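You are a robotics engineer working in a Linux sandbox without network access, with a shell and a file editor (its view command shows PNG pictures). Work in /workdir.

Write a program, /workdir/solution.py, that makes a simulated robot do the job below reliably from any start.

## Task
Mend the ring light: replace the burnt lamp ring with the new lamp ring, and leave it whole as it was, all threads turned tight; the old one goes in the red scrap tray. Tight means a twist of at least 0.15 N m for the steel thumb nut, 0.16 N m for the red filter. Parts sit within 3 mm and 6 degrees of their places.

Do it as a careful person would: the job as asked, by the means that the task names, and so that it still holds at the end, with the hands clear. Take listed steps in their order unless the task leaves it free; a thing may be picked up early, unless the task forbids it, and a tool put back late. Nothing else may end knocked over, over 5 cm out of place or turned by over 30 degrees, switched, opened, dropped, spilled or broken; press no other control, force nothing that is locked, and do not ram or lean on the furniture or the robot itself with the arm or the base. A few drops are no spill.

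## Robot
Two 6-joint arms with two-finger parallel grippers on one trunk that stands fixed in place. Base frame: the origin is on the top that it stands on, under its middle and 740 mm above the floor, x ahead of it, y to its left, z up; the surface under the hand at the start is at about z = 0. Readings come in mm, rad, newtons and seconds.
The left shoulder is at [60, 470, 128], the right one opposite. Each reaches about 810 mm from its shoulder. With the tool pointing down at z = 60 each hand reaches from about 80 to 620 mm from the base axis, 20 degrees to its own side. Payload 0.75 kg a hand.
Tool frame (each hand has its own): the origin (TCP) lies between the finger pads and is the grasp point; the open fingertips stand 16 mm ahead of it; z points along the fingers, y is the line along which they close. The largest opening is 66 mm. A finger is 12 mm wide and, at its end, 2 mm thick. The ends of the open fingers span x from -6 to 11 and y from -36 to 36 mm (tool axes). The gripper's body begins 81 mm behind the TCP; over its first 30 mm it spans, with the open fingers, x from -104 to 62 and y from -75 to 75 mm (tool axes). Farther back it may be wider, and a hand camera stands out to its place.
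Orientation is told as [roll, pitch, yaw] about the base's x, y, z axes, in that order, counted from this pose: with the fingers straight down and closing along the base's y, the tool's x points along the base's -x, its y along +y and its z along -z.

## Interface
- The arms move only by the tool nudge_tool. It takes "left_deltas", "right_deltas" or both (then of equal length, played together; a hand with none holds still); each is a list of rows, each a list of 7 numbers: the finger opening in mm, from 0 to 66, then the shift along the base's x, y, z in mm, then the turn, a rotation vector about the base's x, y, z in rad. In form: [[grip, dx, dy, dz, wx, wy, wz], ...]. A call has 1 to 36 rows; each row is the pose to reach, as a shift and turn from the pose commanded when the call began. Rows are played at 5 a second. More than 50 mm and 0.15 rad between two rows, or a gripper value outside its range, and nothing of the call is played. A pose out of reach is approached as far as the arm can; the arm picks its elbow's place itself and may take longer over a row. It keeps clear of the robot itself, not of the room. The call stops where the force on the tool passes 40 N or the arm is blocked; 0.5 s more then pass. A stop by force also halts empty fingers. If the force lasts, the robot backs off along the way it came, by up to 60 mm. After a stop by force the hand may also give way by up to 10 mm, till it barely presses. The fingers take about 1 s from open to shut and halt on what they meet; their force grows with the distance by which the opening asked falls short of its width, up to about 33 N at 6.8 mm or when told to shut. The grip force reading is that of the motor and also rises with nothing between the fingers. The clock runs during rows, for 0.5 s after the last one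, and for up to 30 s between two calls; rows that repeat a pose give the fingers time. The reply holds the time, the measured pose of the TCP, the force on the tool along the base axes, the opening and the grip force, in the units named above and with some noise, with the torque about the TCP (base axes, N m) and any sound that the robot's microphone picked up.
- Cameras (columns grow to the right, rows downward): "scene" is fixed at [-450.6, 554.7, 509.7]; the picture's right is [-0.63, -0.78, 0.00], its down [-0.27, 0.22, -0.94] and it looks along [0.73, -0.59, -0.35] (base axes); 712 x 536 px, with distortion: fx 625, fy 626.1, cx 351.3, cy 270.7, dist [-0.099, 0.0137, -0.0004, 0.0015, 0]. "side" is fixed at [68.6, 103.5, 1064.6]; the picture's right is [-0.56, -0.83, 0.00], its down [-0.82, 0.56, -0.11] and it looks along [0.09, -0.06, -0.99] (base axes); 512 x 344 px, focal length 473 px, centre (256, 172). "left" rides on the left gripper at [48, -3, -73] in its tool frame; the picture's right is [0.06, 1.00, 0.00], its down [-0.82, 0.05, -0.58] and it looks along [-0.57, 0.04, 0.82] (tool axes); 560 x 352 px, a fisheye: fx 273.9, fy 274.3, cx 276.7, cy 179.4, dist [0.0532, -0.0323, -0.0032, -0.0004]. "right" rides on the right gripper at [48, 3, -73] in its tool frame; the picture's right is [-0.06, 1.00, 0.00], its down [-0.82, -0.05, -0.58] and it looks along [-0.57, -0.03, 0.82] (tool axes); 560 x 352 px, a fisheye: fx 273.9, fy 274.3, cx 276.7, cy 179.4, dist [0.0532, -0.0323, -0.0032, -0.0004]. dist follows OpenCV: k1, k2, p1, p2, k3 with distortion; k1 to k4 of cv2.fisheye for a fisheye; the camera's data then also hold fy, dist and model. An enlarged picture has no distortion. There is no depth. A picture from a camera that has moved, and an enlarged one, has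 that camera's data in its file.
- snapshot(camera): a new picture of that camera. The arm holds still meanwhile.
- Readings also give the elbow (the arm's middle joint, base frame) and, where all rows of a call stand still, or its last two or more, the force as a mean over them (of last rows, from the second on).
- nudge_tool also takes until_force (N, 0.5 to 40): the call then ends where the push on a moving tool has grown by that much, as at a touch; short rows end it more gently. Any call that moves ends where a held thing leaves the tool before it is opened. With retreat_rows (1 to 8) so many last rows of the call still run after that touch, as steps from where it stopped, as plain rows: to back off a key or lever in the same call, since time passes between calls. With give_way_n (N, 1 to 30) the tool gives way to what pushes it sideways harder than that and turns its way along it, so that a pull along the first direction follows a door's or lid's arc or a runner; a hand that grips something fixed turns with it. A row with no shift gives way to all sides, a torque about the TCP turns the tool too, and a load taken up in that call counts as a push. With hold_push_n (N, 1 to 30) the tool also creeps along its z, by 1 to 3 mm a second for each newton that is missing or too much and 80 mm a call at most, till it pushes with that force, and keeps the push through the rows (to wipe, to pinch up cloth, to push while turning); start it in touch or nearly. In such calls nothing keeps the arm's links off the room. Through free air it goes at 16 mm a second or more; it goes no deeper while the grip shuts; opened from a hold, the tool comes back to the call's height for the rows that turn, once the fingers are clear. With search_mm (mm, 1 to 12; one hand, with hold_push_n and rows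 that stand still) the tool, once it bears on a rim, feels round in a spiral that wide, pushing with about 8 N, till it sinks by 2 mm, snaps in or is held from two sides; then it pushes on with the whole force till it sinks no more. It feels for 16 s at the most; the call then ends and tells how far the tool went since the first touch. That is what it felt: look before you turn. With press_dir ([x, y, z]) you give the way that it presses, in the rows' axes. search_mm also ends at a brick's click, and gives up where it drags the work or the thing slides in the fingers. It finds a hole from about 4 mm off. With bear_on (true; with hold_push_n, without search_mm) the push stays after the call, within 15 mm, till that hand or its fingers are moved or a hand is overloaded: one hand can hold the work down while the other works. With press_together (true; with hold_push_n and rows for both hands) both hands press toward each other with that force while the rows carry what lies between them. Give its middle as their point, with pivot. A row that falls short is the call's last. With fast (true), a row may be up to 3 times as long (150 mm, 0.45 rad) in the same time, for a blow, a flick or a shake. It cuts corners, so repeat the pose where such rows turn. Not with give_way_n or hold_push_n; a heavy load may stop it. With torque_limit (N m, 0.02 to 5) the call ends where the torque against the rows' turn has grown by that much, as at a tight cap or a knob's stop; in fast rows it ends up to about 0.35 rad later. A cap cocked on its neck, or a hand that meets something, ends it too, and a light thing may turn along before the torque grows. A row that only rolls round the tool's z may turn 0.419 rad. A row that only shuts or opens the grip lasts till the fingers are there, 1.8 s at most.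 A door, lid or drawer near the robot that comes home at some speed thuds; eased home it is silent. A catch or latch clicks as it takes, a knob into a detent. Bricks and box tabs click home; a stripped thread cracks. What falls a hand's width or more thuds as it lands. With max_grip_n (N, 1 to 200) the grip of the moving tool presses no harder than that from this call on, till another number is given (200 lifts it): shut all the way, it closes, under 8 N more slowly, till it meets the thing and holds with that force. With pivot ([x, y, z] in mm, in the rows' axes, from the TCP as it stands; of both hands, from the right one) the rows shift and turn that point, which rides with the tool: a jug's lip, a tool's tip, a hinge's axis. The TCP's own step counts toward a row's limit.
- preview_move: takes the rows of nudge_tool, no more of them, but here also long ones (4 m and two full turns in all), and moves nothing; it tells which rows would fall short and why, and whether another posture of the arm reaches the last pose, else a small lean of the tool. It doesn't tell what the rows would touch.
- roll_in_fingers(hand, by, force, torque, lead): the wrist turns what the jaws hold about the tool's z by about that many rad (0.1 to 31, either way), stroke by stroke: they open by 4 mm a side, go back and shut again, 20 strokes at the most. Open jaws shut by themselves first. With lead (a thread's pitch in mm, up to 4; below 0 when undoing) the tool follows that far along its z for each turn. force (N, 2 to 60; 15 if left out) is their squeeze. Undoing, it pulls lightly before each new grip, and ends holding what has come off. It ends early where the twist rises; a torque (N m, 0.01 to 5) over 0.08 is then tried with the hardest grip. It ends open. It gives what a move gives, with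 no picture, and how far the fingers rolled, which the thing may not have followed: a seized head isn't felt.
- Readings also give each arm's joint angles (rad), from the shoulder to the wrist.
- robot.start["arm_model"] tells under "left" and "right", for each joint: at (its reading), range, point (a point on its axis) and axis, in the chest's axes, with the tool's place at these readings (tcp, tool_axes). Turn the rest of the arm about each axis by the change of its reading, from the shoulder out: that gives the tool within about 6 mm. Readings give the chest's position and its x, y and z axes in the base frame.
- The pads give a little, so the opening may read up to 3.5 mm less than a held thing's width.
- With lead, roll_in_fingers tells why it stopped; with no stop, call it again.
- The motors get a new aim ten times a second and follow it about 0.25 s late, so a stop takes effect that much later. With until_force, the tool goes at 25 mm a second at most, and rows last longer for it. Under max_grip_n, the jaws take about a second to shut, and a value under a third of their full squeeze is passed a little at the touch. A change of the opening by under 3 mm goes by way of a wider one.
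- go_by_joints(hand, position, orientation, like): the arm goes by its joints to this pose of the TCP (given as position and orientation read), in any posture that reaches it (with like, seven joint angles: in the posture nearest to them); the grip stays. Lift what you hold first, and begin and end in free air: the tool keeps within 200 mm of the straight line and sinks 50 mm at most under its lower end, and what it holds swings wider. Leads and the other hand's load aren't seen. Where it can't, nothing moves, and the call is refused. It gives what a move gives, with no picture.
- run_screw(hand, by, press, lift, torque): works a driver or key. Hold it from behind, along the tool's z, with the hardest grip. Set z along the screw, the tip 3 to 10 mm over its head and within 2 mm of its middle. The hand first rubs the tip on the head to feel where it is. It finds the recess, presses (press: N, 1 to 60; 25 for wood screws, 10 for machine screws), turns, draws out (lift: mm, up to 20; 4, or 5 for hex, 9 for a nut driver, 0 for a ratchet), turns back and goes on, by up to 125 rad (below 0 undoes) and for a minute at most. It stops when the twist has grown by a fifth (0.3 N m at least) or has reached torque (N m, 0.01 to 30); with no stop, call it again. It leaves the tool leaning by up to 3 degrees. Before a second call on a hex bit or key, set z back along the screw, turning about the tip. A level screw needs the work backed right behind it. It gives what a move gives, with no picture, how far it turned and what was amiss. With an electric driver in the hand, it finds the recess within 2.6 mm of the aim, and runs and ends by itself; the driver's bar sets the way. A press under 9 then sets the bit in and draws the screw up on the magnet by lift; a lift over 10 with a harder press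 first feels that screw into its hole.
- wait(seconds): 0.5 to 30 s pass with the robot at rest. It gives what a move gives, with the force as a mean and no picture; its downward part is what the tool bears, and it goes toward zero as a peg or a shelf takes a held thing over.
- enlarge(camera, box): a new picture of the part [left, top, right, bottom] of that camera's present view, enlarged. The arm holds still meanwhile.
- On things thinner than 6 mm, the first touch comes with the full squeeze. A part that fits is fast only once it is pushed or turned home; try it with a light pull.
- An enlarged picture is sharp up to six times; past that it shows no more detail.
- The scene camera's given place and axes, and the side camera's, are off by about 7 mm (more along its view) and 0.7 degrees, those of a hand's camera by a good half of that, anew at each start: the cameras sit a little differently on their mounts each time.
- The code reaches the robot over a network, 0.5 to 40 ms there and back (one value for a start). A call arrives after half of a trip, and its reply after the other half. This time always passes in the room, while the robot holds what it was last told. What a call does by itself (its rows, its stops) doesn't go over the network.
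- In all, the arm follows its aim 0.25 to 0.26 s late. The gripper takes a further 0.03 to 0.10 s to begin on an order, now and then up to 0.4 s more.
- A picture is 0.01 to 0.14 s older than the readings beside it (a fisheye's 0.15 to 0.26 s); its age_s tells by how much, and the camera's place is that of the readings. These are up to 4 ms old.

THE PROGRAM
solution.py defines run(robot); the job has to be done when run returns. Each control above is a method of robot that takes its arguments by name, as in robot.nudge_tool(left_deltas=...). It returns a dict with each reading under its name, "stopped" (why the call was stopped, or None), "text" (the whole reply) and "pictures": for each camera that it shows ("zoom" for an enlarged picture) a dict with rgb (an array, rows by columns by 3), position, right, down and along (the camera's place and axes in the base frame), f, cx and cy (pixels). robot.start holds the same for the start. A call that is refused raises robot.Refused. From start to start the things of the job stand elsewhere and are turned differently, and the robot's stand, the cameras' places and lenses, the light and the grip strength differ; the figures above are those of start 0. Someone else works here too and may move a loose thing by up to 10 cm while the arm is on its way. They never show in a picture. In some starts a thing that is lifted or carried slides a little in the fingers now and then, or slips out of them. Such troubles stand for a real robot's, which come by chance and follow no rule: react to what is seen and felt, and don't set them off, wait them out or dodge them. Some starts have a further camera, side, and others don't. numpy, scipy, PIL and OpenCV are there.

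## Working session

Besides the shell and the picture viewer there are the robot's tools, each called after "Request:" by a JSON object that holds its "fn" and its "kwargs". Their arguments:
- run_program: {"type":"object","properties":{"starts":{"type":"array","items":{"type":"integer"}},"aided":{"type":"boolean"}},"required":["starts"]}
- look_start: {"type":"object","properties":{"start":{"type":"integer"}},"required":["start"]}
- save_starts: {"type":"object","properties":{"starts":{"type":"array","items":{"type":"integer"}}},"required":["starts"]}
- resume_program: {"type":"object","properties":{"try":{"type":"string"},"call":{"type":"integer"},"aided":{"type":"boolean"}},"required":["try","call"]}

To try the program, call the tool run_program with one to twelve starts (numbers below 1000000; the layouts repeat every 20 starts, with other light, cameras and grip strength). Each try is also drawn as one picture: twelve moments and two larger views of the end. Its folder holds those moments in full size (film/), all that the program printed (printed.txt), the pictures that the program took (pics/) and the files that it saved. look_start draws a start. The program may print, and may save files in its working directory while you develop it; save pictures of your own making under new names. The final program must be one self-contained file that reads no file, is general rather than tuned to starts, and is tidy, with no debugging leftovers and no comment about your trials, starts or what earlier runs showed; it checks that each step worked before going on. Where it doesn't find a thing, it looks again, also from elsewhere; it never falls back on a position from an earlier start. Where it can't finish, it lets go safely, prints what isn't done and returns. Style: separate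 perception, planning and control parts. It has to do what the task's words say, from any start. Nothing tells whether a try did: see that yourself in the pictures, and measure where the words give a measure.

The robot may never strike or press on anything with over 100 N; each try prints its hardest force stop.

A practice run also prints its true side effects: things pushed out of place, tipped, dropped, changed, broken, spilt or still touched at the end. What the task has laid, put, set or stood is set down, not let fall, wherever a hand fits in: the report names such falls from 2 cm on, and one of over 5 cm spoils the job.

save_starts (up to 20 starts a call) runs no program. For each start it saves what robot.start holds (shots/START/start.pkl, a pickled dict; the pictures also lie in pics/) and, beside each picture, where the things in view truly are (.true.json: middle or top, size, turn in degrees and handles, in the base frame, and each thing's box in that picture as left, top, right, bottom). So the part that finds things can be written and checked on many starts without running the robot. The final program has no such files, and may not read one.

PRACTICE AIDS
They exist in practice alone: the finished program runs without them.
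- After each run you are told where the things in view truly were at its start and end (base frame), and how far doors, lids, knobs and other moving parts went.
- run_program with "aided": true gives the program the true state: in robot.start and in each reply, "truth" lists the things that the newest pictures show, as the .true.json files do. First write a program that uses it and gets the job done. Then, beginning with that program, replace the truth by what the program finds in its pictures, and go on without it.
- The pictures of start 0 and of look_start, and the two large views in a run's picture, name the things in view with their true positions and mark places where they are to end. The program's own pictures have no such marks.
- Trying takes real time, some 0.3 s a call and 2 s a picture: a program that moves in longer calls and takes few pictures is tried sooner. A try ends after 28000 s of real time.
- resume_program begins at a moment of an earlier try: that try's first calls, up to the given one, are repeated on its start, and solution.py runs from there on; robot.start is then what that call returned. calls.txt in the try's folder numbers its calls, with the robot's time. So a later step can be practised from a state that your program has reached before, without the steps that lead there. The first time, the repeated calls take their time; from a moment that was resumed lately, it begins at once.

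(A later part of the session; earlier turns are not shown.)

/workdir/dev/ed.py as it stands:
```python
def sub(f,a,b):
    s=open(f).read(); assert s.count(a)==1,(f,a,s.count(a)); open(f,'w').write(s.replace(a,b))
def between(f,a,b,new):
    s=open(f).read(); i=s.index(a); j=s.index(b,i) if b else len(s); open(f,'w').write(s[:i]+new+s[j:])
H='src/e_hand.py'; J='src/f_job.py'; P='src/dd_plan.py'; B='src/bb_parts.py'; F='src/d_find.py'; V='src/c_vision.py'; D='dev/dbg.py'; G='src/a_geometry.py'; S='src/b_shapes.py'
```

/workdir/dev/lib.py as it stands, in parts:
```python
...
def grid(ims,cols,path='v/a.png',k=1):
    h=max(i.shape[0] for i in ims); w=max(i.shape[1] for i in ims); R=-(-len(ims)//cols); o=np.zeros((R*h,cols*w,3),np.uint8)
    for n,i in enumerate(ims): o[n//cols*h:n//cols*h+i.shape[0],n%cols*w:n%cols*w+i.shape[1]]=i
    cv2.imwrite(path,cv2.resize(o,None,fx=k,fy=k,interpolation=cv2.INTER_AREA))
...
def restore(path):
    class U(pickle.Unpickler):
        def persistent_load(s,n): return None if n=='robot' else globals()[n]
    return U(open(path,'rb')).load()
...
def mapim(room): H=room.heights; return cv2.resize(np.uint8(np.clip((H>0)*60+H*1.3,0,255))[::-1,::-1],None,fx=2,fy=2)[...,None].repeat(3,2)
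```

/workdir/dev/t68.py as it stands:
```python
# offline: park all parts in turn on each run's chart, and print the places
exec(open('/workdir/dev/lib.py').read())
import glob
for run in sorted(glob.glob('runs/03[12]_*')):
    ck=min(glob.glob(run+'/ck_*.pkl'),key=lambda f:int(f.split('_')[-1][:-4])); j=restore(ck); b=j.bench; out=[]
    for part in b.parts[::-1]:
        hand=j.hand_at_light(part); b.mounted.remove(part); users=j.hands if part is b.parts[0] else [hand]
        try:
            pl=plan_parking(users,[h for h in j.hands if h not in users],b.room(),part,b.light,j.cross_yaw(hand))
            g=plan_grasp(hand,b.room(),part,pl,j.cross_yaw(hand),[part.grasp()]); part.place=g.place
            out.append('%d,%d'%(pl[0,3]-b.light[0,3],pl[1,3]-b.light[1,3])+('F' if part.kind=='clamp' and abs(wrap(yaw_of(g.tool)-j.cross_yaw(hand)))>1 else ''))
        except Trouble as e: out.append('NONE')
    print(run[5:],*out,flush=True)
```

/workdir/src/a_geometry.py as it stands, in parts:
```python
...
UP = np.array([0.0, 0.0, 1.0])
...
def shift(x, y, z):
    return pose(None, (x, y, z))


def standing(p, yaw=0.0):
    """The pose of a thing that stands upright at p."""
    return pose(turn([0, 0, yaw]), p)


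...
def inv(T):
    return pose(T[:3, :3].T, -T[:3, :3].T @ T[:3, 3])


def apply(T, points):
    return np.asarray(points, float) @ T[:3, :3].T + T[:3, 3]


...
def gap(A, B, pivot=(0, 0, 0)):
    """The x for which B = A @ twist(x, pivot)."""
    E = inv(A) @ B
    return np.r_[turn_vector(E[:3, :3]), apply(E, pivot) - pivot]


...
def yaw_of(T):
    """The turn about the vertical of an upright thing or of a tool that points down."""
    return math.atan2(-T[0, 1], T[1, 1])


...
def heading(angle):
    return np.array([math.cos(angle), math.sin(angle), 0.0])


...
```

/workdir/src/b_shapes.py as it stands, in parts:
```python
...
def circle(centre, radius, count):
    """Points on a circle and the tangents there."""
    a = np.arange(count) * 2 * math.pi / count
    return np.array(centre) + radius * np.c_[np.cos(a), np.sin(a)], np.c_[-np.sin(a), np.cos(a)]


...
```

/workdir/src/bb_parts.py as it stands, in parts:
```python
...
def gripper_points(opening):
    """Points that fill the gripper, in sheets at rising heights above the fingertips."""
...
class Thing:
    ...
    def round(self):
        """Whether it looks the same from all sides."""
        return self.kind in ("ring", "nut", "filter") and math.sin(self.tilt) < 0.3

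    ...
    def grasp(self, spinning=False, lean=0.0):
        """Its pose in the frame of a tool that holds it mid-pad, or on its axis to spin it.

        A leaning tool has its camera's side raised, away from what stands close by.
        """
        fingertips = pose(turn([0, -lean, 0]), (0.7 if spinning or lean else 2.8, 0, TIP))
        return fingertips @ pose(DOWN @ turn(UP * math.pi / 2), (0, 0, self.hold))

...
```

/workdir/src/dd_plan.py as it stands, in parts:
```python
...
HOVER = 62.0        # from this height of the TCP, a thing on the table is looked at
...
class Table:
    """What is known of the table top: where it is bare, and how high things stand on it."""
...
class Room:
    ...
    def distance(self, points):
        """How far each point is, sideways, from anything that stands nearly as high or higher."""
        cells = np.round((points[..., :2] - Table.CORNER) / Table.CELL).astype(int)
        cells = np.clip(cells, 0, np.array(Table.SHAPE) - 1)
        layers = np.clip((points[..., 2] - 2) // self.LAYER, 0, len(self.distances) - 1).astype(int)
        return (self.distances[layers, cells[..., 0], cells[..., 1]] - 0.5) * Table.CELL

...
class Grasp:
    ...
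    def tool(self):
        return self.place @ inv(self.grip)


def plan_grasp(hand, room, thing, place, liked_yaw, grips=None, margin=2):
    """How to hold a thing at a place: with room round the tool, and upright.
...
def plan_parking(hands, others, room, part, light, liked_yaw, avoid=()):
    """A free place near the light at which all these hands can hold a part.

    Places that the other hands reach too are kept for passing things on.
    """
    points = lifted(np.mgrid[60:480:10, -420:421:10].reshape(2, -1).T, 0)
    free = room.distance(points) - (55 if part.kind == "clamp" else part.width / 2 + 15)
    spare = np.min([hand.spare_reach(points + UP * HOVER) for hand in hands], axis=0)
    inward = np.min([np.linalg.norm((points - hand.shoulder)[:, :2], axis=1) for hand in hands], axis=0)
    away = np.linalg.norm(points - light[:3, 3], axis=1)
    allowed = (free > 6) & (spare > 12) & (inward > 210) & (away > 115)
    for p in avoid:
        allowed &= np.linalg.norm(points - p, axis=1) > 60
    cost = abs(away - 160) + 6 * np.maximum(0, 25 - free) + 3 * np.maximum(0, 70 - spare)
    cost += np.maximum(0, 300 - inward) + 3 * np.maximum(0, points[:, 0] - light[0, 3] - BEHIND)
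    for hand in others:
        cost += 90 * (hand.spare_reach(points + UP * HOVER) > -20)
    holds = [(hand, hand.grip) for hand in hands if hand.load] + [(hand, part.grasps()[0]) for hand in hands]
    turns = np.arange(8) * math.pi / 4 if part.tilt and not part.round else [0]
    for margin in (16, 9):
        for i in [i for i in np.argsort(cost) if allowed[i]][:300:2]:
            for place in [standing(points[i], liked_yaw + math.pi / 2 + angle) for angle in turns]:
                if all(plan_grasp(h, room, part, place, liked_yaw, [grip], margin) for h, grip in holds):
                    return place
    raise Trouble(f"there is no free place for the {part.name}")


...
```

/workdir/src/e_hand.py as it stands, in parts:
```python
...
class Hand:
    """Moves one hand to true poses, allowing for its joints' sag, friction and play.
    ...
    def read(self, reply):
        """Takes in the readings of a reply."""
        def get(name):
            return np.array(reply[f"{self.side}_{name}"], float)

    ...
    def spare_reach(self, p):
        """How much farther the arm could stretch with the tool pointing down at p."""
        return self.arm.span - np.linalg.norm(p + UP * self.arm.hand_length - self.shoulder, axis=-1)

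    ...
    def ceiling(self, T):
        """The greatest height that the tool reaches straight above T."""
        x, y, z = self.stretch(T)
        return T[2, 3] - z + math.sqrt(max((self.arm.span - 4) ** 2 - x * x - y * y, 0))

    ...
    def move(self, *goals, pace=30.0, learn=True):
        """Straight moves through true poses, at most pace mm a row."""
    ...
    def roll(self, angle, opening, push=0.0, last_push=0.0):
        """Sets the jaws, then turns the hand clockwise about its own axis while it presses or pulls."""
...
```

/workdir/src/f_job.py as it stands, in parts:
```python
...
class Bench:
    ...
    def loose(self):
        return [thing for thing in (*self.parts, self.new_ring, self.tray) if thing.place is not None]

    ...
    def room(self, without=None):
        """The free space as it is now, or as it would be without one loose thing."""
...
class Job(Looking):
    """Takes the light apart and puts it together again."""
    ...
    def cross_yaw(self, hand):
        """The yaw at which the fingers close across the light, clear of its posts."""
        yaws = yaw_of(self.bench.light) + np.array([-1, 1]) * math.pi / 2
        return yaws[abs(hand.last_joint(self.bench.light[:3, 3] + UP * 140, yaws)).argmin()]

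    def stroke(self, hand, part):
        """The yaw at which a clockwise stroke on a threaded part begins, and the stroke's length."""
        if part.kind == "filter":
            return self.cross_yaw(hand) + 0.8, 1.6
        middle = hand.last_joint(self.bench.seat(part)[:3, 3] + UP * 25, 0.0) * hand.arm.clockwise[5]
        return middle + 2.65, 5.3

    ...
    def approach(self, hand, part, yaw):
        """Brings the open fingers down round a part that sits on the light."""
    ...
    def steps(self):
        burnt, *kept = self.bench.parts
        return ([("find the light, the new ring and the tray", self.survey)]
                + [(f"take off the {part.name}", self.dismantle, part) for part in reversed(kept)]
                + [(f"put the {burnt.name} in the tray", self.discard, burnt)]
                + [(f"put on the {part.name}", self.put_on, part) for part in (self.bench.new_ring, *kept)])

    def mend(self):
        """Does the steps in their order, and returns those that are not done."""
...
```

Request:
{"fn": "run_program", "kwargs": {"starts": [135,138,140,141,142,144,145,146,147,148,149,150], "aided": true}}

```text
start 135: the program ran to its end; ended at 651 s after 372 calls; force stops 0; side effects: none; picture: runs/033_start135/film.png
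truly, at the start (base frame, mm): lamp ring middle [74.0, 140.0, 7.0], turned -66.0 degrees; reflector ring middle [210.0, 30.0, 82.0], turned -90.0 degrees; diffuser ring middle [210.0, 30.0, 93.0], turned -90.0 degrees; polariser ring middle [210.0, 30.0, 103.0], turned -90.0 degrees; lamp clamp middle [210.0, 30.0, 113.0], turned -90.0 degrees; steel thumb nut middle [210.0, 73.0, 125.0], turned -90.0 degrees; steel thumb nut middle [210.0, -13.0, 125.0], turned -90.0 degrees; red filter middle [210.0, 30.0, 124.0], turned -90.0 degrees; burnt lamp ring middle [210.0, 30.0, 69.0], turned -90.0 degrees; red scrap tray top [180.0, -270.0, 4.0], turned -90.0 degrees; ring light leaflet middle [400.0, -35.0, 133.0], turned -87.0 degrees; scrap tray middle [180.0, -270.0, 14.0], turned -90.0 degrees
truly, at the end (base frame, mm): lamp ring middle [74.0, 140.0, 7.0], turned -66.0 degrees; reflector ring middle [100.0, -70.0, 6.0], turned -39.0 degrees; diffuser ring middle [185.0, 265.0, 5.0], turned -100.0 degrees; polariser ring middle [99.0, 233.0, 5.0], turned -89.0 degrees; lamp clamp middle [287.0, 269.0, 4.0], turned -90.0 degrees; steel thumb nut middle [159.0, 184.0, 8.0], turned -31.0 degrees; steel thumb nut middle [219.0, -130.0, 8.0], turned 5.0 degrees; red filter middle [228.0, 188.0, 7.0], turned 4.0 degrees; burnt lamp ring middle [280.0, 389.0, 7.0], turned -88.0 degrees; red scrap tray top [180.0, -270.0, 4.0], turned -90.0 degrees; scrap tray middle [180.0, -270.0, 14.0], turned -90.0 degrees; pen pot middle [550.0, -470.0, 49.0], turned -90.0 degrees; notebook middle [500.0, 490.0, 7.0], turned -82.0 degrees; ring light leaflet middle [400.0, -35.0, 133.0], turned -87.0 degrees
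Amiss: there is no free place for the burnt lamp ring.
Amiss: there is no free place for the burnt lamp ring.
Amiss: there is no free place for the burnt lamp ring.
Amiss: there is no free place for the burnt lamp ring.
Amiss: there is no free place for the burnt lamp ring.
Amiss: there is no free place for the burnt lamp ring.
Not done: put the burnt lamp ring in the tray; put on the new lamp ring; put on the reflector ring; put on the diffuser ring; put on the polariser ring; put on the lamp clamp; put on the left thumb nut; put on the right thumb nut; put on the red filter.

start 138: the program ran to its end; ended at 1344 s after 805 calls; force stops 0; side effects: none; picture: runs/033_start138/film.png
truly, at the start (base frame, mm): lamp ring middle [107.0, 174.0, 7.0], turned 108.0 degrees; reflector ring middle [210.0, 80.0, 82.0], turned -90.0 degrees; diffuser ring middle [210.0, 80.0, 93.0], turned -90.0 degrees; polariser ring middle [210.0, 80.0, 103.0], turned -90.0 degrees; lamp clamp middle [210.0, 80.0, 113.0], turned -90.0 degrees; steel thumb nut middle [210.0, 123.0, 125.0], turned -90.0 degrees; steel thumb nut middle [210.0, 37.0, 125.0], turned -90.0 degrees; red filter middle [210.0, 80.0, 124.0], turned -90.0 degrees; burnt lamp ring middle [210.0, 80.0, 69.0], turned -90.0 degrees; red scrap tray top [225.0, -35.0, 4.0], turned 7.0 degrees; ring light leaflet middle [442.0, 107.0, 133.0], turned -92.0 degrees; pen pot middle [550.0, -420.0, 49.0], turned -90.0 degrees; scrap tray middle [225.0, -35.0, 14.0], turned 7.0 degrees; notebook middle [500.0, 540.0, 7.0], turned -82.0 degrees; steel parts dish middle [520.0, -690.0, 21.0], turned -90.0 degrees
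truly, at the end (base frame, mm): lamp ring middle [211.0, 80.0, 69.0], turned 119.0 degrees; reflector ring middle [210.0, 79.0, 82.0], turned -81.0 degrees; diffuser ring middle [210.0, 79.0, 93.0], turned -89.0 degrees; polariser ring middle [209.0, 80.0, 103.0], turned -90.0 degrees; lamp clamp middle [211.0, 79.0, 113.0], turned -90.0 degrees; steel thumb nut middle [210.0, 123.0, 125.0], turned 154.0 degrees; steel thumb nut middle [210.0, 37.0, 125.0], turned 160.0 degrees; red filter middle [210.0, 80.0, 124.0], turned -66.0 degrees; burnt lamp ring middle [227.0, -36.0, 11.0], turned -120.0 degrees; red scrap tray top [225.0, -35.0, 4.0], turned 8.0 degrees; pen pot middle [550.0, -420.0, 49.0], turned -90.0 degrees; notebook middle [500.0, 540.0, 7.0], turned -82.0 degrees; ring light leaflet middle [442.0, 107.0, 133.0], turned -92.0 degrees; steel parts dish middle [520.0, -690.0, 21.0], turned -90.0 degrees
Amiss: the right thumb nut is not in the fingers.
Amiss: stopped in row 5 (left hand): the held thing left the tool; the commanded pose is now the measured one.
The ring light is mended.

start 140: the program ran to its end; ended at 1275 s after 775 calls; force stops 0; side effects: none; picture: runs/033_start140/film.png
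truly, at the start (base frame, mm): lamp ring middle [128.0, 112.0, 7.0], turned 10.0 degrees; reflector ring middle [260.0, 80.0, 82.0], turned -90.0 degrees; diffuser ring middle [260.0, 80.0, 93.0], turned -90.0 degrees; polariser ring middle [260.0, 80.0, 103.0], turned -90.0 degrees; lamp clamp middle [260.0, 80.0, 113.0], turned -90.0 degrees; steel thumb nut middle [260.0, 123.0, 125.0], turned -90.0 degrees; steel thumb nut middle [260.0, 37.0, 125.0], turned -90.0 degrees; red filter middle [260.0, 80.0, 124.0], turned -90.0 degrees; burnt lamp ring middle [260.0, 80.0, 69.0], turned -90.0 degrees; red scrap tray top [230.0, -220.0, 4.0], turned -90.0 degrees; ring light leaflet middle [505.0, 198.0, 133.0], turned -80.0 degrees; scrap tray middle [230.0, -220.0, 14.0], turned -90.0 degrees
truly, at the end (base frame, mm): lamp ring middle [261.0, 80.0, 69.0], turned 10.0 degrees; reflector ring middle [260.0, 79.0, 82.0], turned -90.0 degrees; diffuser ring middle [260.0, 79.0, 93.0], turned -89.0 degrees; polariser ring middle [261.0, 80.0, 103.0], turned -79.0 degrees; lamp clamp middle [260.0, 79.0, 113.0], turned -90.0 degrees; steel thumb nut middle [260.0, 123.0, 125.0], turned 174.0 degrees; steel thumb nut middle [260.0, 37.0, 125.0], turned 169.0 degrees; red filter middle [260.0, 80.0, 124.0], turned -74.0 degrees; burnt lamp ring middle [232.0, -218.0, 11.0], turned -129.0 degrees; red scrap tray top [230.0, -220.0, 4.0], turned -90.0 degrees; scrap tray middle [230.0, -220.0, 14.0], turned -90.0 degrees; ring light leaflet middle [505.0, 198.0, 133.0], turned -80.0 degrees; pen pot middle [600.0, -420.0, 49.0], turned -90.0 degrees; notebook middle [550.0, 540.0, 7.0], turned -82.0 degrees
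The ring light is mended.

start 141: the program ran to its end; ended at 1339 s after 807 calls; force stops 0; side effects: none; picture: runs/033_start141/film.png
truly, at the start (base frame, mm): lamp ring middle [226.0, -146.0, 7.0], turned -85.0 degrees; reflector ring middle [260.0, 30.0, 82.0], turned -90.0 degrees; diffuser ring middle [260.0, 30.0, 93.0], turned -90.0 degrees; polariser ring middle [260.0, 30.0, 103.0], turned -90.0 degrees; lamp clamp middle [260.0, 30.0, 113.0], turned -90.0 degrees; steel thumb nut middle [260.0, 73.0, 125.0], turned -90.0 degrees; steel thumb nut middle [260.0, -13.0, 125.0], turned -90.0 degrees; red filter middle [260.0, 30.0, 124.0], turned -90.0 degrees; burnt lamp ring middle [260.0, 30.0, 69.0], turned -90.0 degrees; red scrap tray top [230.0, -270.0, 4.0], turned -90.0 degrees; scrap tray middle [230.0, -270.0, 14.0], turned -90.0 degrees; notebook middle [550.0, 490.0, 7.0], turned -82.0 degrees; ring light leaflet middle [443.0, 60.0, 133.0], turned -97.0 degrees; pen pot middle [600.0, -470.0, 49.0], turned -90.0 degrees
truly, at the end (base frame, mm): lamp ring middle [260.0, 29.0, 69.0], turned 34.0 degrees; reflector ring middle [260.0, 29.0, 82.0], turned -90.0 degrees; diffuser ring middle [261.0, 30.0, 93.0], turned -79.0 degrees; polariser ring middle [261.0, 30.0, 103.0], turned -90.0 degrees; lamp clamp middle [260.0, 31.0, 113.0], turned -90.0 degrees; steel thumb nut middle [260.0, 73.0, 125.0], turned 168.0 degrees; steel thumb nut middle [260.0, -13.0, 125.0], turned 153.0 degrees; red filter middle [260.0, 30.0, 124.0], turned -57.0 degrees; burnt lamp ring middle [230.0, -270.0, 11.0], turned 11.0 degrees; red scrap tray top [230.0, -270.0, 4.0], turned -90.0 degrees; scrap tray middle [230.0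, -270.0, 14.0], turned -90.0 degrees; notebook middle [550.0, 490.0, 7.0], turned -82.0 degrees; pen pot middle [600.0, -470.0, 49.0], turned -90.0 degrees; ring light leaflet middle [443.0, 60.0, 133.0], turned -97.0 degrees
The ring light is mended.

start 142: the program ran to its end; ended at 1264 s after 754 calls; force stops 0; side effects: none; picture: runs/033_start142/film.png
truly, at the start (base frame, mm): lamp ring middle [162.0, 93.0, 7.0], turned 175.0 degrees; reflector ring middle [310.0, 30.0, 82.0], turned -90.0 degrees; diffuser ring middle [310.0, 30.0, 93.0], turned -90.0 degrees; polariser ring middle [310.0, 30.0, 103.0], turned -90.0 degrees; lamp clamp middle [310.0, 30.0, 113.0], turned -90.0 degrees; steel thumb nut middle [310.0, 73.0, 125.0], turned -90.0 degrees; steel thumb nut middle [310.0, -13.0, 125.0], turned -90.0 degrees; red filter middle [310.0, 30.0, 124.0], turned -90.0 degrees; burnt lamp ring middle [310.0, 30.0, 69.0], turned -90.0 degrees; red scrap tray top [339.0, -130.0, 4.0], turned 67.0 degrees; scrap tray middle [339.0, -130.0, 14.0], turned 67.0 degrees; ring light leaflet middle [601.0, 68.0, 133.0], turned -95.0 degrees
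truly, at the end (base frame, mm): lamp ring middle [311.0, 30.0, 69.0], turned 173.0 degrees; reflector ring middle [311.0, 30.0, 82.0], turned -92.0 degrees; diffuser ring middle [310.0, 30.0, 93.0], turned -91.0 degrees; polariser ring middle [311.0, 30.0, 103.0], turned -91.0 degrees; lamp clamp middle [310.0, 29.0, 113.0], turned -90.0 degrees; steel thumb nut middle [310.0, 73.0, 125.0], turned 146.0 degrees; steel thumb nut middle [310.0, -13.0, 125.0], turned 176.0 degrees; red filter middle [310.0, 30.0, 124.0], turned -82.0 degrees; burnt lamp ring middle [338.0, -132.0, 11.0], turned -18.0 degrees; red scrap tray top [337.0, -135.0, 4.0], turned 67.0 degrees; notebook middle [600.0, 490.0, 7.0], turned -82.0 degrees; scrap tray middle [337.0, -135.0, 14.0], turned 67.0 degrees
The ring light is mended.

start 144: the program ran to its end; ended at 1293 s after 806 calls; force stops 0; side effects: none; picture: runs/033_start144/film.png
truly, at the start (base frame, mm): lamp ring middle [337.0, 149.0, 7.0], turned -112.0 degrees; reflector ring middle [260.0, 80.0, 82.0], turned -90.0 degrees; diffuser ring middle [260.0, 80.0, 93.0], turned -90.0 degrees; polariser ring middle [260.0, 80.0, 103.0], turned -90.0 degrees; lamp clamp middle [260.0, 80.0, 113.0], turned -90.0 degrees; steel thumb nut middle [260.0, 123.0, 125.0], turned -90.0 degrees; steel thumb nut middle [260.0, 37.0, 125.0], turned -90.0 degrees; red filter middle [260.0, 80.0, 124.0], turned -90.0 degrees; burnt lamp ring middle [260.0, 80.0, 69.0], turned -90.0 degrees; red scrap tray top [230.0, -220.0, 4.0], turned -90.0 degrees; scrap tray middle [230.0, -220.0, 14.0], turned -90.0 degrees; ring light leaflet middle [507.0, 2.0, 133.0], turned -94.0 degrees
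truly, at the end (base frame, mm): lamp ring middle [259.0, 79.0, 69.0], turned 102.0 degrees; reflector ring middle [259.0, 80.0, 82.0], turned -90.0 degrees; diffuser ring middle [260.0, 80.0, 93.0], turned -90.0 degrees; polariser ring middle [261.0, 80.0, 103.0], turned -90.0 degrees; lamp clamp middle [260.0, 79.0, 113.0], turned -90.0 degrees; steel thumb nut middle [260.0, 123.0, 125.0], turned 173.0 degrees; steel thumb nut middle [260.0, 37.0, 125.0], turned 170.0 degrees; red filter middle [260.0, 80.0, 124.0], turned -55.0 degrees; burnt lamp ring middle [228.0, -219.0, 11.0], turned 23.0 degrees; red scrap tray top [230.0, -220.0, 4.0], turned -90.0 degrees; scrap tray middle [230.0, -220.0, 14.0], turned -90.0 degrees; notebook middle [550.0, 540.0, 7.0], turned -82.0 degrees; pen pot middle [600.0, -420.0, 49.0], turned -90.0 degrees
The ring light is mended.

start 145: the program ran to its end; ended at 1365 s after 826 calls; force stops 0; side effects: none; picture: runs/033_start145/film.png
truly, at the start (base frame, mm): lamp ring middle [292.0, -44.0, 7.0], turned 163.0 degrees; reflector ring middle [260.0, 80.0, 82.0], turned -90.0 degrees; diffuser ring middle [260.0, 80.0, 93.0], turned -90.0 degrees; polariser ring middle [260.0, 80.0, 103.0], turned -90.0 degrees; lamp clamp middle [260.0, 80.0, 113.0], turned -90.0 degrees; steel thumb nut middle [260.0, 123.0, 125.0], turned -90.0 degrees; steel thumb nut middle [260.0, 37.0, 125.0], turned -90.0 degrees; red filter middle [260.0, 80.0, 124.0], turned -90.0 degrees; burnt lamp ring middle [260.0, 80.0, 69.0], turned -90.0 degrees; red scrap tray top [230.0, -220.0, 4.0], turned -90.0 degrees; ring light leaflet middle [507.0, 197.0, 133.0], turned -78.0 degrees; scrap tray middle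 [230.0, -220.0, 14.0], turned -90.0 degrees
truly, at the end (base frame, mm): lamp ring middle [260.0, 79.0, 69.0], turned 101.0 degrees; reflector ring middle [261.0, 80.0, 82.0], turned -90.0 degrees; diffuser ring middle [260.0, 79.0, 93.0], turned -69.0 degrees; polariser ring middle [260.0, 81.0, 103.0], turned -147.0 degrees; lamp clamp middle [261.0, 80.0, 113.0], turned -90.0 degrees; steel thumb nut middle [260.0, 123.0, 125.0], turned -63.0 degrees; steel thumb nut middle [260.0, 37.0, 125.0], turned 146.0 degrees; red filter middle [260.0, 80.0, 124.0], turned -64.0 degrees; burnt lamp ring middle [230.0, -217.0, 11.0], turned -31.0 degrees; red scrap tray top [230.0, -220.0, 4.0], turned -90.0 degrees; scrap tray middle [230.0, -220.0, 14.0], turned -90.0 degrees; ring light leaflet middle [507.0, 197.0, 133.0], turned -78.0 degrees; notebook middle [550.0, 540.0, 7.0], turned -82.0 degrees; pen pot middle [600.0, -420.0, 49.0], turned -90.0 degrees
Amiss: stopped in row 11 (left hand): the held thing left the tool; the commanded pose is now the measured one.
The ring light is mended.

start 146: the program ran to its end; ended at 1289 s after 775 calls; force stops 0; side effects: none; picture: runs/033_start146/film.png
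truly, at the start (base frame, mm): lamp ring middle [177.0, 14.0, 7.0], turned -29.0 degrees; reflector ring middle [260.0, 80.0, 82.0], turned -90.0 degrees; diffuser ring middle [260.0, 80.0, 93.0], turned -90.0 degrees; polariser ring middle [260.0, 80.0, 103.0], turned -90.0 degrees; lamp clamp middle [260.0, 80.0, 113.0], turned -90.0 degrees; steel thumb nut middle [260.0, 123.0, 125.0], turned -90.0 degrees; steel thumb nut middle [260.0, 37.0, 125.0], turned -90.0 degrees; red filter middle [260.0, 80.0, 124.0], turned -90.0 degrees; burnt lamp ring middle [260.0, 80.0, 69.0], turned -90.0 degrees; red scrap tray top [230.0, -220.0, 4.0], turned -90.0 degrees; ring light leaflet middle [477.0, 67.0, 133.0], turned -85.0 degrees; scrap tray middle [230.0, -220.0, 14.0], turned -90.0 degrees
truly, at the end (base frame, mm): lamp ring middle [260.0, 80.0, 69.0], turned 41.0 degrees; reflector ring middle [260.0, 80.0, 82.0], turned -90.0 degrees; diffuser ring middle [261.0, 80.0, 93.0], turned -100.0 degrees; polariser ring middle [260.0, 79.0, 103.0], turned -89.0 degrees; lamp clamp middle [261.0, 80.0, 113.0], turned -90.0 degrees; steel thumb nut middle [260.0, 123.0, 125.0], turned -149.0 degrees; steel thumb nut middle [260.0, 37.0, 125.0], turned 165.0 degrees; red filter middle [260.0, 80.0, 124.0], turned -69.0 degrees; burnt lamp ring middle [230.0, -219.0, 11.0], turned 31.0 degrees; red scrap tray top [230.0, -220.0, 4.0], turned -90.0 degrees; scrap tray middle [230.0, -220.0, 14.0], turned -90.0 degrees; notebook middle [550.0, 540.0, 7.0], turned -82.0 degrees; pen pot middle [600.0, -420.0, 49.0], turned -90.0 degrees; ring light leaflet middle [477.0, 67.0, 133.0], turned -85.0 degrees
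The ring light is mended.

start 147: the program ran to its end; ended at 1419 s after 883 calls; force stops 0; side effects: none; picture: runs/033_start147/film.png
truly, at the start (base frame, mm): lamp ring middle [323.0, -118.0, 7.0], turned -15.0 degrees; reflector ring middle [360.0, 30.0, 82.0], turned -90.0 degrees; diffuser ring middle [360.0, 30.0, 93.0], turned -90.0 degrees; polariser ring middle [360.0, 30.0, 103.0], turned -90.0 degrees; lamp clamp middle [360.0, 30.0, 113.0], turned -90.0 degrees; steel thumb nut middle [360.0, 73.0, 125.0], turned -90.0 degrees; steel thumb nut middle [360.0, -13.0, 125.0], turned -90.0 degrees; red filter middle [360.0, 30.0, 124.0], turned -90.0 degrees; burnt lamp ring middle [360.0, 30.0, 69.0], turned -90.0 degrees; red scrap tray top [259.0, 2.0, 4.0], turned -87.0 degrees; scrap tray middle [259.0, 2.0, 14.0], turned -87.0 degrees; ring light leaflet middle [545.0, -26.0, 133.0], turned -103.0 degrees
truly, at the end (base frame, mm): lamp ring middle [360.0, 29.0, 69.0], turned -175.0 degrees; reflector ring middle [360.0, 29.0, 82.0], turned -89.0 degrees; diffuser ring middle [360.0, 29.0, 93.0], turned -90.0 degrees; polariser ring middle [361.0, 30.0, 103.0], turned -100.0 degrees; lamp clamp middle [360.0, 29.0, 113.0], turned -90.0 degrees; steel thumb nut middle [360.0, 73.0, 125.0], turned 122.0 degrees; steel thumb nut middle [360.0, -13.0, 125.0], turned 170.0 degrees; red filter middle [360.0, 30.0, 124.0], turned -68.0 degrees; burnt lamp ring middle [263.0, 1.0, 11.0], turned -150.0 degrees; red scrap tray top [259.0, 2.0, 4.0], turned -87.0 degrees; notebook middle [650.0, 490.0, 7.0], turned -82.0 degrees
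The ring light is mended.

start 148: the program ran to its end; ended at 1388 s after 865 calls; force stops 0; side effects: none; picture: runs/033_start148/film.png
truly, at the start (base frame, mm): lamp ring middle [279.0, -201.0, 7.0], turned -133.0 degrees; reflector ring middle [360.0, -20.0, 82.0], turned -90.0 degrees; diffuser ring middle [360.0, -20.0, 93.0], turned -90.0 degrees; polariser ring middle [360.0, -20.0, 103.0], turned -90.0 degrees; lamp clamp middle [360.0, -20.0, 113.0], turned -90.0 degrees; steel thumb nut middle [360.0, 23.0, 125.0], turned -90.0 degrees; steel thumb nut middle [360.0, -63.0, 125.0], turned -90.0 degrees; red filter middle [360.0, -20.0, 124.0], turned -90.0 degrees; burnt lamp ring middle [360.0, -20.0, 69.0], turned -90.0 degrees; red scrap tray top [330.0, -320.0, 4.0], turned -90.0 degrees; scrap tray middle [330.0, -320.0, 14.0], turned -90.0 degrees; notebook middle [650.0, 440.0, 7.0], turned -82.0 degrees
truly, at the end (base frame, mm): lamp ring middle [360.0, -20.0, 69.0], turned -134.0 degrees; reflector ring middle [360.0, -20.0, 82.0], turned -91.0 degrees; diffuser ring middle [360.0, -20.0, 93.0], turned -10.0 degrees; polariser ring middle [360.0, -19.0, 103.0], turned -91.0 degrees; lamp clamp middle [360.0, -20.0, 113.0], turned -90.0 degrees; steel thumb nut middle [360.0, 23.0, 125.0], turned 177.0 degrees; steel thumb nut middle [360.0, -63.0, 125.0], turned 165.0 degrees; red filter middle [360.0, -20.0, 124.0], turned -71.0 degrees; burnt lamp ring middle [332.0, -318.0, 11.0], turned -30.0 degrees; red scrap tray top [330.0, -320.0, 4.0], turned -90.0 degrees; scrap tray middle [330.0, -320.0, 14.0], turned -90.0 degrees
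The ring light is mended.

start 149: the program ran to its end; ended at 1324 s after 816 calls; force stops 0; side effects: none; picture: runs/033_start149/film.png
truly, at the start (base frame, mm): lamp ring middle [214.0, 16.0, 7.0], turned -73.0 degrees; reflector ring middle [360.0, 80.0, 82.0], turned -90.0 degrees; diffuser ring middle [360.0, 80.0, 93.0], turned -90.0 degrees; polariser ring middle [360.0, 80.0, 103.0], turned -90.0 degrees; lamp clamp middle [360.0, 80.0, 113.0], turned -90.0 degrees; steel thumb nut middle [360.0, 123.0, 125.0], turned -90.0 degrees; steel thumb nut middle [360.0, 37.0, 125.0], turned -90.0 degrees; red filter middle [360.0, 80.0, 124.0], turned -90.0 degrees; burnt lamp ring middle [360.0, 80.0, 69.0], turned -90.0 degrees; red scrap tray top [403.0, -71.0, 4.0], turned 27.0 degrees; scrap tray middle [403.0, -71.0, 14.0], turned 27.0 degrees; ring light leaflet middle [653.0, 151.0, 133.0], turned -86.0 degrees
truly, at the end (base frame, mm): lamp ring middle [361.0, 80.0, 69.0], turned -73.0 degrees; reflector ring middle [360.0, 79.0, 82.0], turned -89.0 degrees; diffuser ring middle [360.0, 80.0, 93.0], turned -90.0 degrees; polariser ring middle [361.0, 80.0, 103.0], turned -100.0 degrees; lamp clamp middle [360.0, 79.0, 113.0], turned -90.0 degrees; steel thumb nut middle [360.0, 123.0, 125.0], turned 156.0 degrees; steel thumb nut middle [360.0, 37.0, 125.0], turned 166.0 degrees; red filter middle [360.0, 80.0, 124.0], turned -80.0 degrees; burnt lamp ring middle [403.0, -71.0, 11.0], turned 117.0 degrees; red scrap tray top [403.0, -71.0, 4.0], turned 27.0 degrees; pen pot middle [700.0, -420.0, 49.0], turned -90.0 degrees
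The ring light is mended.

start 150: the program ran to its end; ended at 1226 s after 737 calls; force stops 0; side effects: none; picture: runs/033_start150/film.png
truly, at the start (base frame, mm): lamp ring middle [81.0, -75.0, 7.0], turned -164.0 degrees; reflector ring middle [210.0, 80.0, 82.0], turned -90.0 degrees; diffuser ring middle [210.0, 80.0, 93.0], turned -90.0 degrees; polariser ring middle [210.0, 80.0, 103.0], turned -90.0 degrees; lamp clamp middle [210.0, 80.0, 113.0], turned -90.0 degrees; steel thumb nut middle [210.0, 123.0, 125.0], turned -90.0 degrees; steel thumb nut middle [210.0, 37.0, 125.0], turned -90.0 degrees; red filter middle [210.0, 80.0, 124.0], turned -90.0 degrees; burnt lamp ring middle [210.0, 80.0, 69.0], turned -90.0 degrees; red scrap tray top [246.0, -56.0, 4.0], turned -66.0 degrees; ring light leaflet middle [483.0, 190.0, 133.0], turned -84.0 degrees; scrap tray middle [246.0, -56.0, 14.0], turned -66.0 degrees
truly, at the end (base frame, mm): lamp ring middle [210.0, 80.0, 69.0], turned 147.0 degrees; reflector ring middle [209.0, 80.0, 82.0], turned -94.0 degrees; diffuser ring middle [210.0, 80.0, 93.0], turned -81.0 degrees; polariser ring middle [211.0, 80.0, 103.0], turned -89.0 degrees; lamp clamp middle [211.0, 80.0, 113.0], turned -90.0 degrees; steel thumb nut middle [210.0, 123.0, 125.0], turned 168.0 degrees; steel thumb nut middle [210.0, 37.0, 125.0], turned 173.0 degrees; red filter middle [210.0, 80.0, 124.0], turned -76.0 degrees; burnt lamp ring middle [250.0, -58.0, 11.0], turned -159.0 degrees; red scrap tray top [246.0, -56.0, 4.0], turned -66.0 degrees; pen pot middle [550.0, -420.0, 49.0], turned -90.0 degrees; notebook middle [500.0, 540.0, 7.0], turned -82.0 degrees; ring light leaflet middle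 [483.0, 190.0, 133.0], turned -84.0 degrees; steel parts dish middle [520.0, -690.0, 21.0], turned -90.0 degrees
The ring light is mended.
```

```bash
cd /workdir; python3 - <<'E'
exec(open('dev/ed.py').read())
sub(P,'cost += 90 * (hand.spare_reach(points + UP * HOVER) > -20)','cost += 10 * np.clip(hand.spare_reach(points + UP * HOVER) + 50, 0, 50)')
sub(P,'for margin in (16, 9):','for margin in (16, 9, 5):')
E
sed -i "s#runs/03\[12\]_\*#runs/03[23]_*#; s#out.append('%d,%d'%(pl\[0,3\]-b.light\[0,3\],pl\[1,3\]-b.light\[1,3\])#out.append('%d,%d/%d'%(pl[0,3],pl[1,3],b.room(part).clearance(g.tool,min(66,part.width+GAP)))#" dev/t68.py; time python3 dev/t68.py
```

```text
032_start130 280,210/27 80,170/33 210,230/24 290,310/46 130,230/26 320,130/28 200,300/25 70,90/26
032_start131 430,230/29 350,240/24 260,200/34 160,200/46 390,310/46 280,280/26 470,160/16 160,-30/34
032_start132 250,230/24 320,220/26 140,170/34 350,310/47 60,170/25 370,160/25 170,240/26 130,-20/30
032_start133 120,-180/25 330,-250/25 340,120/24 350,-340/42 380,-90/22 60,-240/31 260,-360/25 130,30/21
032_start134 370,250/24 240,240/30 190,200/26 300,320/46 110,200/25 400,330/34 420,190/26 190,0/47
032_start135 190,170/24 260,-160/39 260,170/25 310,250/28 120,220/27 220,250/25 310,370/59 120,-70/19
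032_start136 180,160/27 310,-130/26 260,180/26 80,160/35 280,260/26 190,250/24 330,340/32 110,-50/20
032_start137 290,240/24 140,190/32 350,200/23 350,320/53 210,220/27 60,180/25 370,130/22 130,-10/29
032_start138 290,220/24 220,230/22 310,160/20 290,320/43 140,260/30 60,230/28 210,300/24 120,-40/21
032_start139 250,230/27 70,170/29 270,300/30 180,310/34 60,250/27 280,380/47 360,360/18 110,-50/27
032_start143 310,190/24 320,-130/28 400,170/27 210,160/34 380,250/35 280,270/33 110,170/34 170,-20/37
032_start93 120,-170/26 350,-90/17 320,140/29 350,-270/28 60,-230/30 350,-390/62 280,-340/24 120,50/21
033_start135 250,170/26 240,-160/31 180,170/26 310,250/31 120,220/27 210,250/24 310,370/59 120,-60/18
033_start138 310,210/24 240,230/19 170,230/25 290,310/40 90,260/29 200,300/25 310,420/47 120,-50/20
033_start140 360,230/26 250,250/24 170,210/27 320,320/51 70,190/26 180,290/27 380,150/19 140,10/27
033_start141 210,200/26 160,-150/27 280,210/26 110,180/39 270,290/60 180,280/28 340,360/30 130,-20/27
033_start142 330,190/25 250,-160/27 250,170/29 420,160/26 170,170/25 270,250/36 360,270/28 180,-30/40
033_start144 300,240/26 130,180/36 220,240/27 320,340/72 60,180/28 140,260/26 220,320/34 130,-10/27
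033_start145 130,170/37 350,220/26 240,240/24 300,310/41 160,250/26 370,140/22 60,160/29 140,-10/19
033_start146 130,200/31 290,250/25 210,250/24 300,350/53 60,190/30 140,290/26 220,320/27 90,80/20
033_start147 250,160/30 230,-160/26 390,180/25 310,240/49 160,160/31 430,250/42 220,240/25 120,30/31
033_start148 410,-160/27 340,-140/17 300,140/26 180,-150/34 450,-240/27 450,-100/17 80,-160/34 200,0/70
033_start149 270,210/26 400,220/26 210,150/38 340,290/46 450,160/26 130,170/26 440,290/34 100,40/24
033_start150 260,220/29 70,170/36 190,230/26 280,320/50 310,150/26 110,240/26 190,300/25 80,80/16
real	2m41.991s
user	2m33.113s
sys	0m8.041s
```

```bash
cd /workdir; cat > dev/sim.py <<'E'
# planning-only simulation on random layouts: python3 dev/sim.py first last
exec(open('/workdir/dev/lib.py').read())
import glob,copy,io,contextlib
RUNS=sorted(glob.glob('runs/033_*'))
class W: pass
def layout(seed):
    d=np.random.default_rng(seed); run=RUNS[seed%len(RUNS)]
    j=restore(min(glob.glob(run+'/ck_*.pkl'),key=lambda f:int(f.split('_')[-1][:-4]))); b=j.bench; off=b.mast[:3,3]
    L=np.array([d.choice([210,260,310,360]),d.choice([-20,30,80]),0.]); b.light=standing(L+off,0.)
    a=np.radians(d.uniform(-13,13)); dist=d.uniform(80,200); W.leaf=standing(L+off+heading(a)*dist+heading(a+math.pi/2)*d.uniform(-100,110),a)
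    def infront(p,r):
        q=apply(inv(W.leaf),p+off); return q[0]<-r-8 or abs(q[1])>218+r
    while True:
        T=standing(L+[-30,-300,0],0.) if d.random()<.4 else standing((d.uniform(170,420),d.uniform(-240,120),0),d.uniform(0,3.14))
        c=apply(T,[(x,y,0) for x in np.linspace(-50,50,7) for y in np.linspace(-60,60,7)])
        if all(infront(p,0) for p in c) and (abs(c-L)[:,:2]>[49,64]).any(1).all() and np.linalg.norm(c,axis=1).min()>75 and max(h.spare_reach(T[:3,3]+off+UP*90) for h in j.hands)>15: break
    b.tray.place=shift(*off)@T
    while True:
        p=np.array([d.uniform(60,380),d.uniform(-230,230),0])
        if infront(p,36) and (abs(p-L)[:2]>[76,92]).any() and (abs(apply(inv(T),p))[:2]>[85,95]).any() and np.linalg.norm(p)>110 and max(h.spare_reach(p+off+UP*62) for h in j.hands)>15: break
    b.new_ring.place=standing(p+off,0.)
    P=b.table.points; Q=apply(inv(W.leaf),P); A=P-off
    bare=(A[:,0]>-70)&(A[:,0]<L[0]+400)&(abs(A[:,1])<590)&~((Q[:,0]>0)&(abs(Q[:,1])<215))&(np.linalg.norm(A,axis=1)>58)
    for s in(1,-1): bare&=np.linalg.norm(A-[40,s*470,0],axis=1)>150
    b.table.bare=bare.reshape(Table.SHAPE); W.j=j; W.hits={}; W.where={t:t.place for t in b.loose()}; W.dice=d
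    return j,'L %s leaf %.0f/%.0f tray %s/%.0f new %s'%(L[:2],dist,np.degrees(a),T[:2,3].round(),np.degrees(yaw_of(T)),p[:2].round())
def play(h,steps):
    for q,o in steps[::2]+steps[-1:]:
        T=h.calibration.tool(q); Pw=apply(T,gripper_points(66. if o>60 else 52.)); Q=apply(inv(W.leaf),Pw)
        depth=np.minimum(np.minimum((Q[:,0]*265-Q[:,2]*193)/328,210-abs(Q[:,1])),np.minimum(265-Q[:,2],193-Q[:,0])).max()
        if depth>-8: W.hits['leaf']=max(W.hits.get('leaf',(-99,)),(round(depth),*T[:3,3].round()))
        if h.ceiling(T)<T[2,3]-12: W.hits['reach']=T[:3,3].round()
    h.motors=steps[-1][0].copy(); h.slack=np.zeros(6); h.opening=steps[-1][1]; h.force=np.zeros(3)
Hand.play=play; Hand.picture=lambda *a,**k:None; Hand.holds=lambda h,p:True; Hand.stiction=lambda h,q:np.zeros(6); Hand.PLAY=np.zeros(6)
Hand.touch_down=lambda h,g:(h.move(g),True)[1]; Hand.fix_aim=lambda h:None
Job.sight_light=Job.check_grip=Job.overlook=lambda *a,**k:None
Job.find=lambda j,h,v,t:W.where.setdefault(t,t.place) if t.place is None else t.place
_lt=Job.lower_to
def lt(j,h,p):
    part=h.load; r=_lt(j,h,p); W.where[part]=part.place; W.parks+=1; return r
Job.lower_to=lt
Job.sight_part=lambda *a:0.
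def unscrew(j,h,p):
    f,s=j.stroke(h,p); j.approach(h,p,f-s); h.roll(s,0); h.load,h.grip=p,p.grasp(spinning=True)
Job.unscrew=unscrew; Job.screw_down=lambda *a:True
for seed in range(int(sys.argv[1]),int(sys.argv[2])):
    j,text=layout(seed); j.survey=lambda:None; W.parks=0; out=io.StringIO()
    with contextlib.redirect_stdout(out): left=j.mend()
    msgs=sorted(set(out.getvalue().split('\n'))-{''})
    print(seed,'FAIL' if left else 'ok',W.parks,*((text,W.hits,msgs,left[:1]) if left or msgs or W.hits else ()),flush=True)
E
time python3 dev/sim.py 0 3
```

```text
0 ok 9
1 ok 9
2 ok 8
real	1m1.734s
user	1m0.332s
sys	0m1.642s
```

```bash
cd /workdir; export OMP_NUM_THREADS=1 OPENBLAS_NUM_THREADS=1; (nohup python3 dev/sim.py 3 80 > /tmp/sim_a.txt 2>&1 &) ; (nohup python3 dev/sim.py 80 160 > /tmp/sim_b.txt 2>&1 &); sleep 570; cat /tmp/sim_a.txt /tmp/sim_b.txt | grep -vE "^[0-9]+ ok [0-9]+$" | cut -c1-300; cat /tmp/sim_a.txt /tmp/sim_b.txt | wc -l
```

```text
98 ok 10 L [260.  80.] leaf 89/9 tray [ 230. -220.]/-0 new [ 172. -101.] {'leaf': (-4, np.float64(350.0), np.float64(383.0), np.float64(33.0))} [] []
37
```

```bash
sleep 575; cat /tmp/sim_a.txt /tmp/sim_b.txt | wc -l
```

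```text
59
```

```bash
sleep 575; cat /tmp/sim_a.txt /tmp/sim_b.txt | grep -vE "^[0-9]+ ok [0-9]+$" | sed 's/np.float64//g' | cut -c1-300; cat /tmp/sim_a.txt /tmp/sim_b.txt | wc -l
```

```text
98 ok 10 L [260.  80.] leaf 89/9 tray [ 230. -220.]/-0 new [ 172. -101.] {'leaf': (-4, (350.0), (383.0), (33.0))} [] []
105 ok 9 L [260.  30.] leaf 92/13 tray [ 230. -270.]/-0 new [126. 176.] {'leaf': (6, (330.0), (373.0), (19.0))} [] []
111 ok 8 L [260. -20.] leaf 141/-9 tray [ 230. -320.]/-0 new [123. -74.] {'leaf': (-3, (439.0), (-293.0), (20.0))} [] []
118 ok 8 L [260.  80.] leaf 113/11 tray [277. -68.]/110 new [110.  62.] {'leaf': (-6, (330.0), (353.0), (19.0))} [] []
67
```

```bash
cd /workdir; ps aux | grep -E "sim.py" | grep -v grep; uptime; wc -l /tmp/sim_a.txt /tmp/sim_b.txt; tail -2 /tmp/sim_a.txt /tmp/sim_b.txt | cut -c1-200; cat /tmp/sim_a.txt /tmp/sim_b.txt | grep -vE "^[0-9]+ ok [0-9]+$" | sed 's/np.float64//g' | cut -c1-300
```

```text
 07:58:13 up 11:22,  0 users,  load average: 2.10, 2.03, 2.01
  54 /tmp/sim_a.txt
  75 /tmp/sim_b.txt
 129 total
18 FAIL 6 L [360.  30.] leaf 114/6 tray [ 201. -127.]/132 new [350. 179.] {} ['Amiss: there is no free place for the reflector ring.'] ['take off the reflector ring']
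25 ok 9 L [310. -20.] leaf 106/-13 tray [ 280. -320.]/-0 new [122. 226.] {'leaf': (-6, (408.0), (-362.0), (19.0))} [] []
27 ok 9 L [210.  80.] leaf 95/-5 tray [ 180. -220.]/-0 new [118. 166.] {'leaf': (-5, (380.0), (333.0), (20.0))} [] []
98 ok 10 L [260.  80.] leaf 89/9 tray [ 230. -220.]/-0 new [ 172. -101.] {'leaf': (-4, (350.0), (383.0), (33.0))} [] []
105 ok 9 L [260.  30.] leaf 92/13 tray [ 230. -270.]/-0 new [126. 176.] {'leaf': (6, (330.0), (373.0), (19.0))} [] []
111 ok 8 L [260. -20.] leaf 141/-9 tray [ 230. -320.]/-0 new [123. -74.] {'leaf': (-3, (439.0), (-293.0), (20.0))} [] []
118 ok 8 L [260.  80.] leaf 113/11 tray [277. -68.]/110 new [110.  62.] {'leaf': (-6, (330.0), (353.0), (19.0))} [] []
132 FAIL 0 L [360. -20.] leaf 169/8 tray [243. 115.]/174 new [126. 224.] {} ['Amiss: there is no free place for the red filter.'] ['take off the red filter']
136 ok 8 L [360. -20.] leaf 94/-11 tray [ 330. -320.]/-0 new [ 109. -168.] {'leaf': (-7, (468.0), (-372.0), (19.0))} [] []
141 ok 10 L [260.  80.] leaf 80/13 tray [ 230. -220.]/-0 new [ 128. -114.] {'leaf': (6, (330.0), (353.0), (19.0))} [] []tail: option used in invalid context -- 2
```

```bash
cd /workdir; pkill -f dev/sim.py; export OMP_NUM_THREADS=1 OPENBLAS_NUM_THREADS=1; cat > dev/t69.py <<'E'
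src=open('/workdir/dev/sim.py').read(); exec(src[:src.index('for seed in range')])
ims=[]
for seed in (132,18):
    j,text=layout(seed); W.parks=0; b=j.bench; print(text)
    try:
        for s in j.steps()[1:]: s[1](*s[2:])
    except Trouble as e:
        h=[h for h in j.hands if h.load][0]; part=h.load; room=b.room(); print(e,h.side,h.position,gap(part.grasp(),h.grip),h.motors)
        im=mapim(room)
        for x in range(60,480,20):
            for y in range(-420,421,20):
                p=np.array([x,y,0.])
                if room.distance(p)>part.width/2+21 and h.spare_reach(p+UP*62)>12 and np.linalg.norm((p-h.shoulder)[:2])>210:
                    ok=plan_grasp(h,room,part,standing(p),j.cross_yaw(h),[h.grip],9) is not None
                    c=((p[:2]-Table.CORNER)/3); cv2.circle(im,(int(2*(419-c[1])),int(2*(299-c[0]))),3,(0,255,0) if ok else (0,0,255),-1)
        ims.append(im)
grid(ims,2,k=.8)
E
time python3 dev/t69.py
```

```text
L [360. -20.] leaf 169/8 tray [243. 115.]/174 new [126. 224.]
there is no free place for the red filter right [374.53 -26.06 157.  ] [ 0.   0.   0.   0.  -2.1  0. ] [ 1.03  1.04  0.08 -0.03  1.98  1.78]
L [360.  30.] leaf 114/6 tray [ 201. -127.]/132 new [350. 179.]
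there is no free place for the reflector ring left [377.15  19.09 157.5 ] [0. 0. 0. 0. 0. 0.] [ 0.99  1.03  0.11 -0.    2.01 -0.58]
real	3m54.108s
user	3m53.275s
sys	0m0.628s
```

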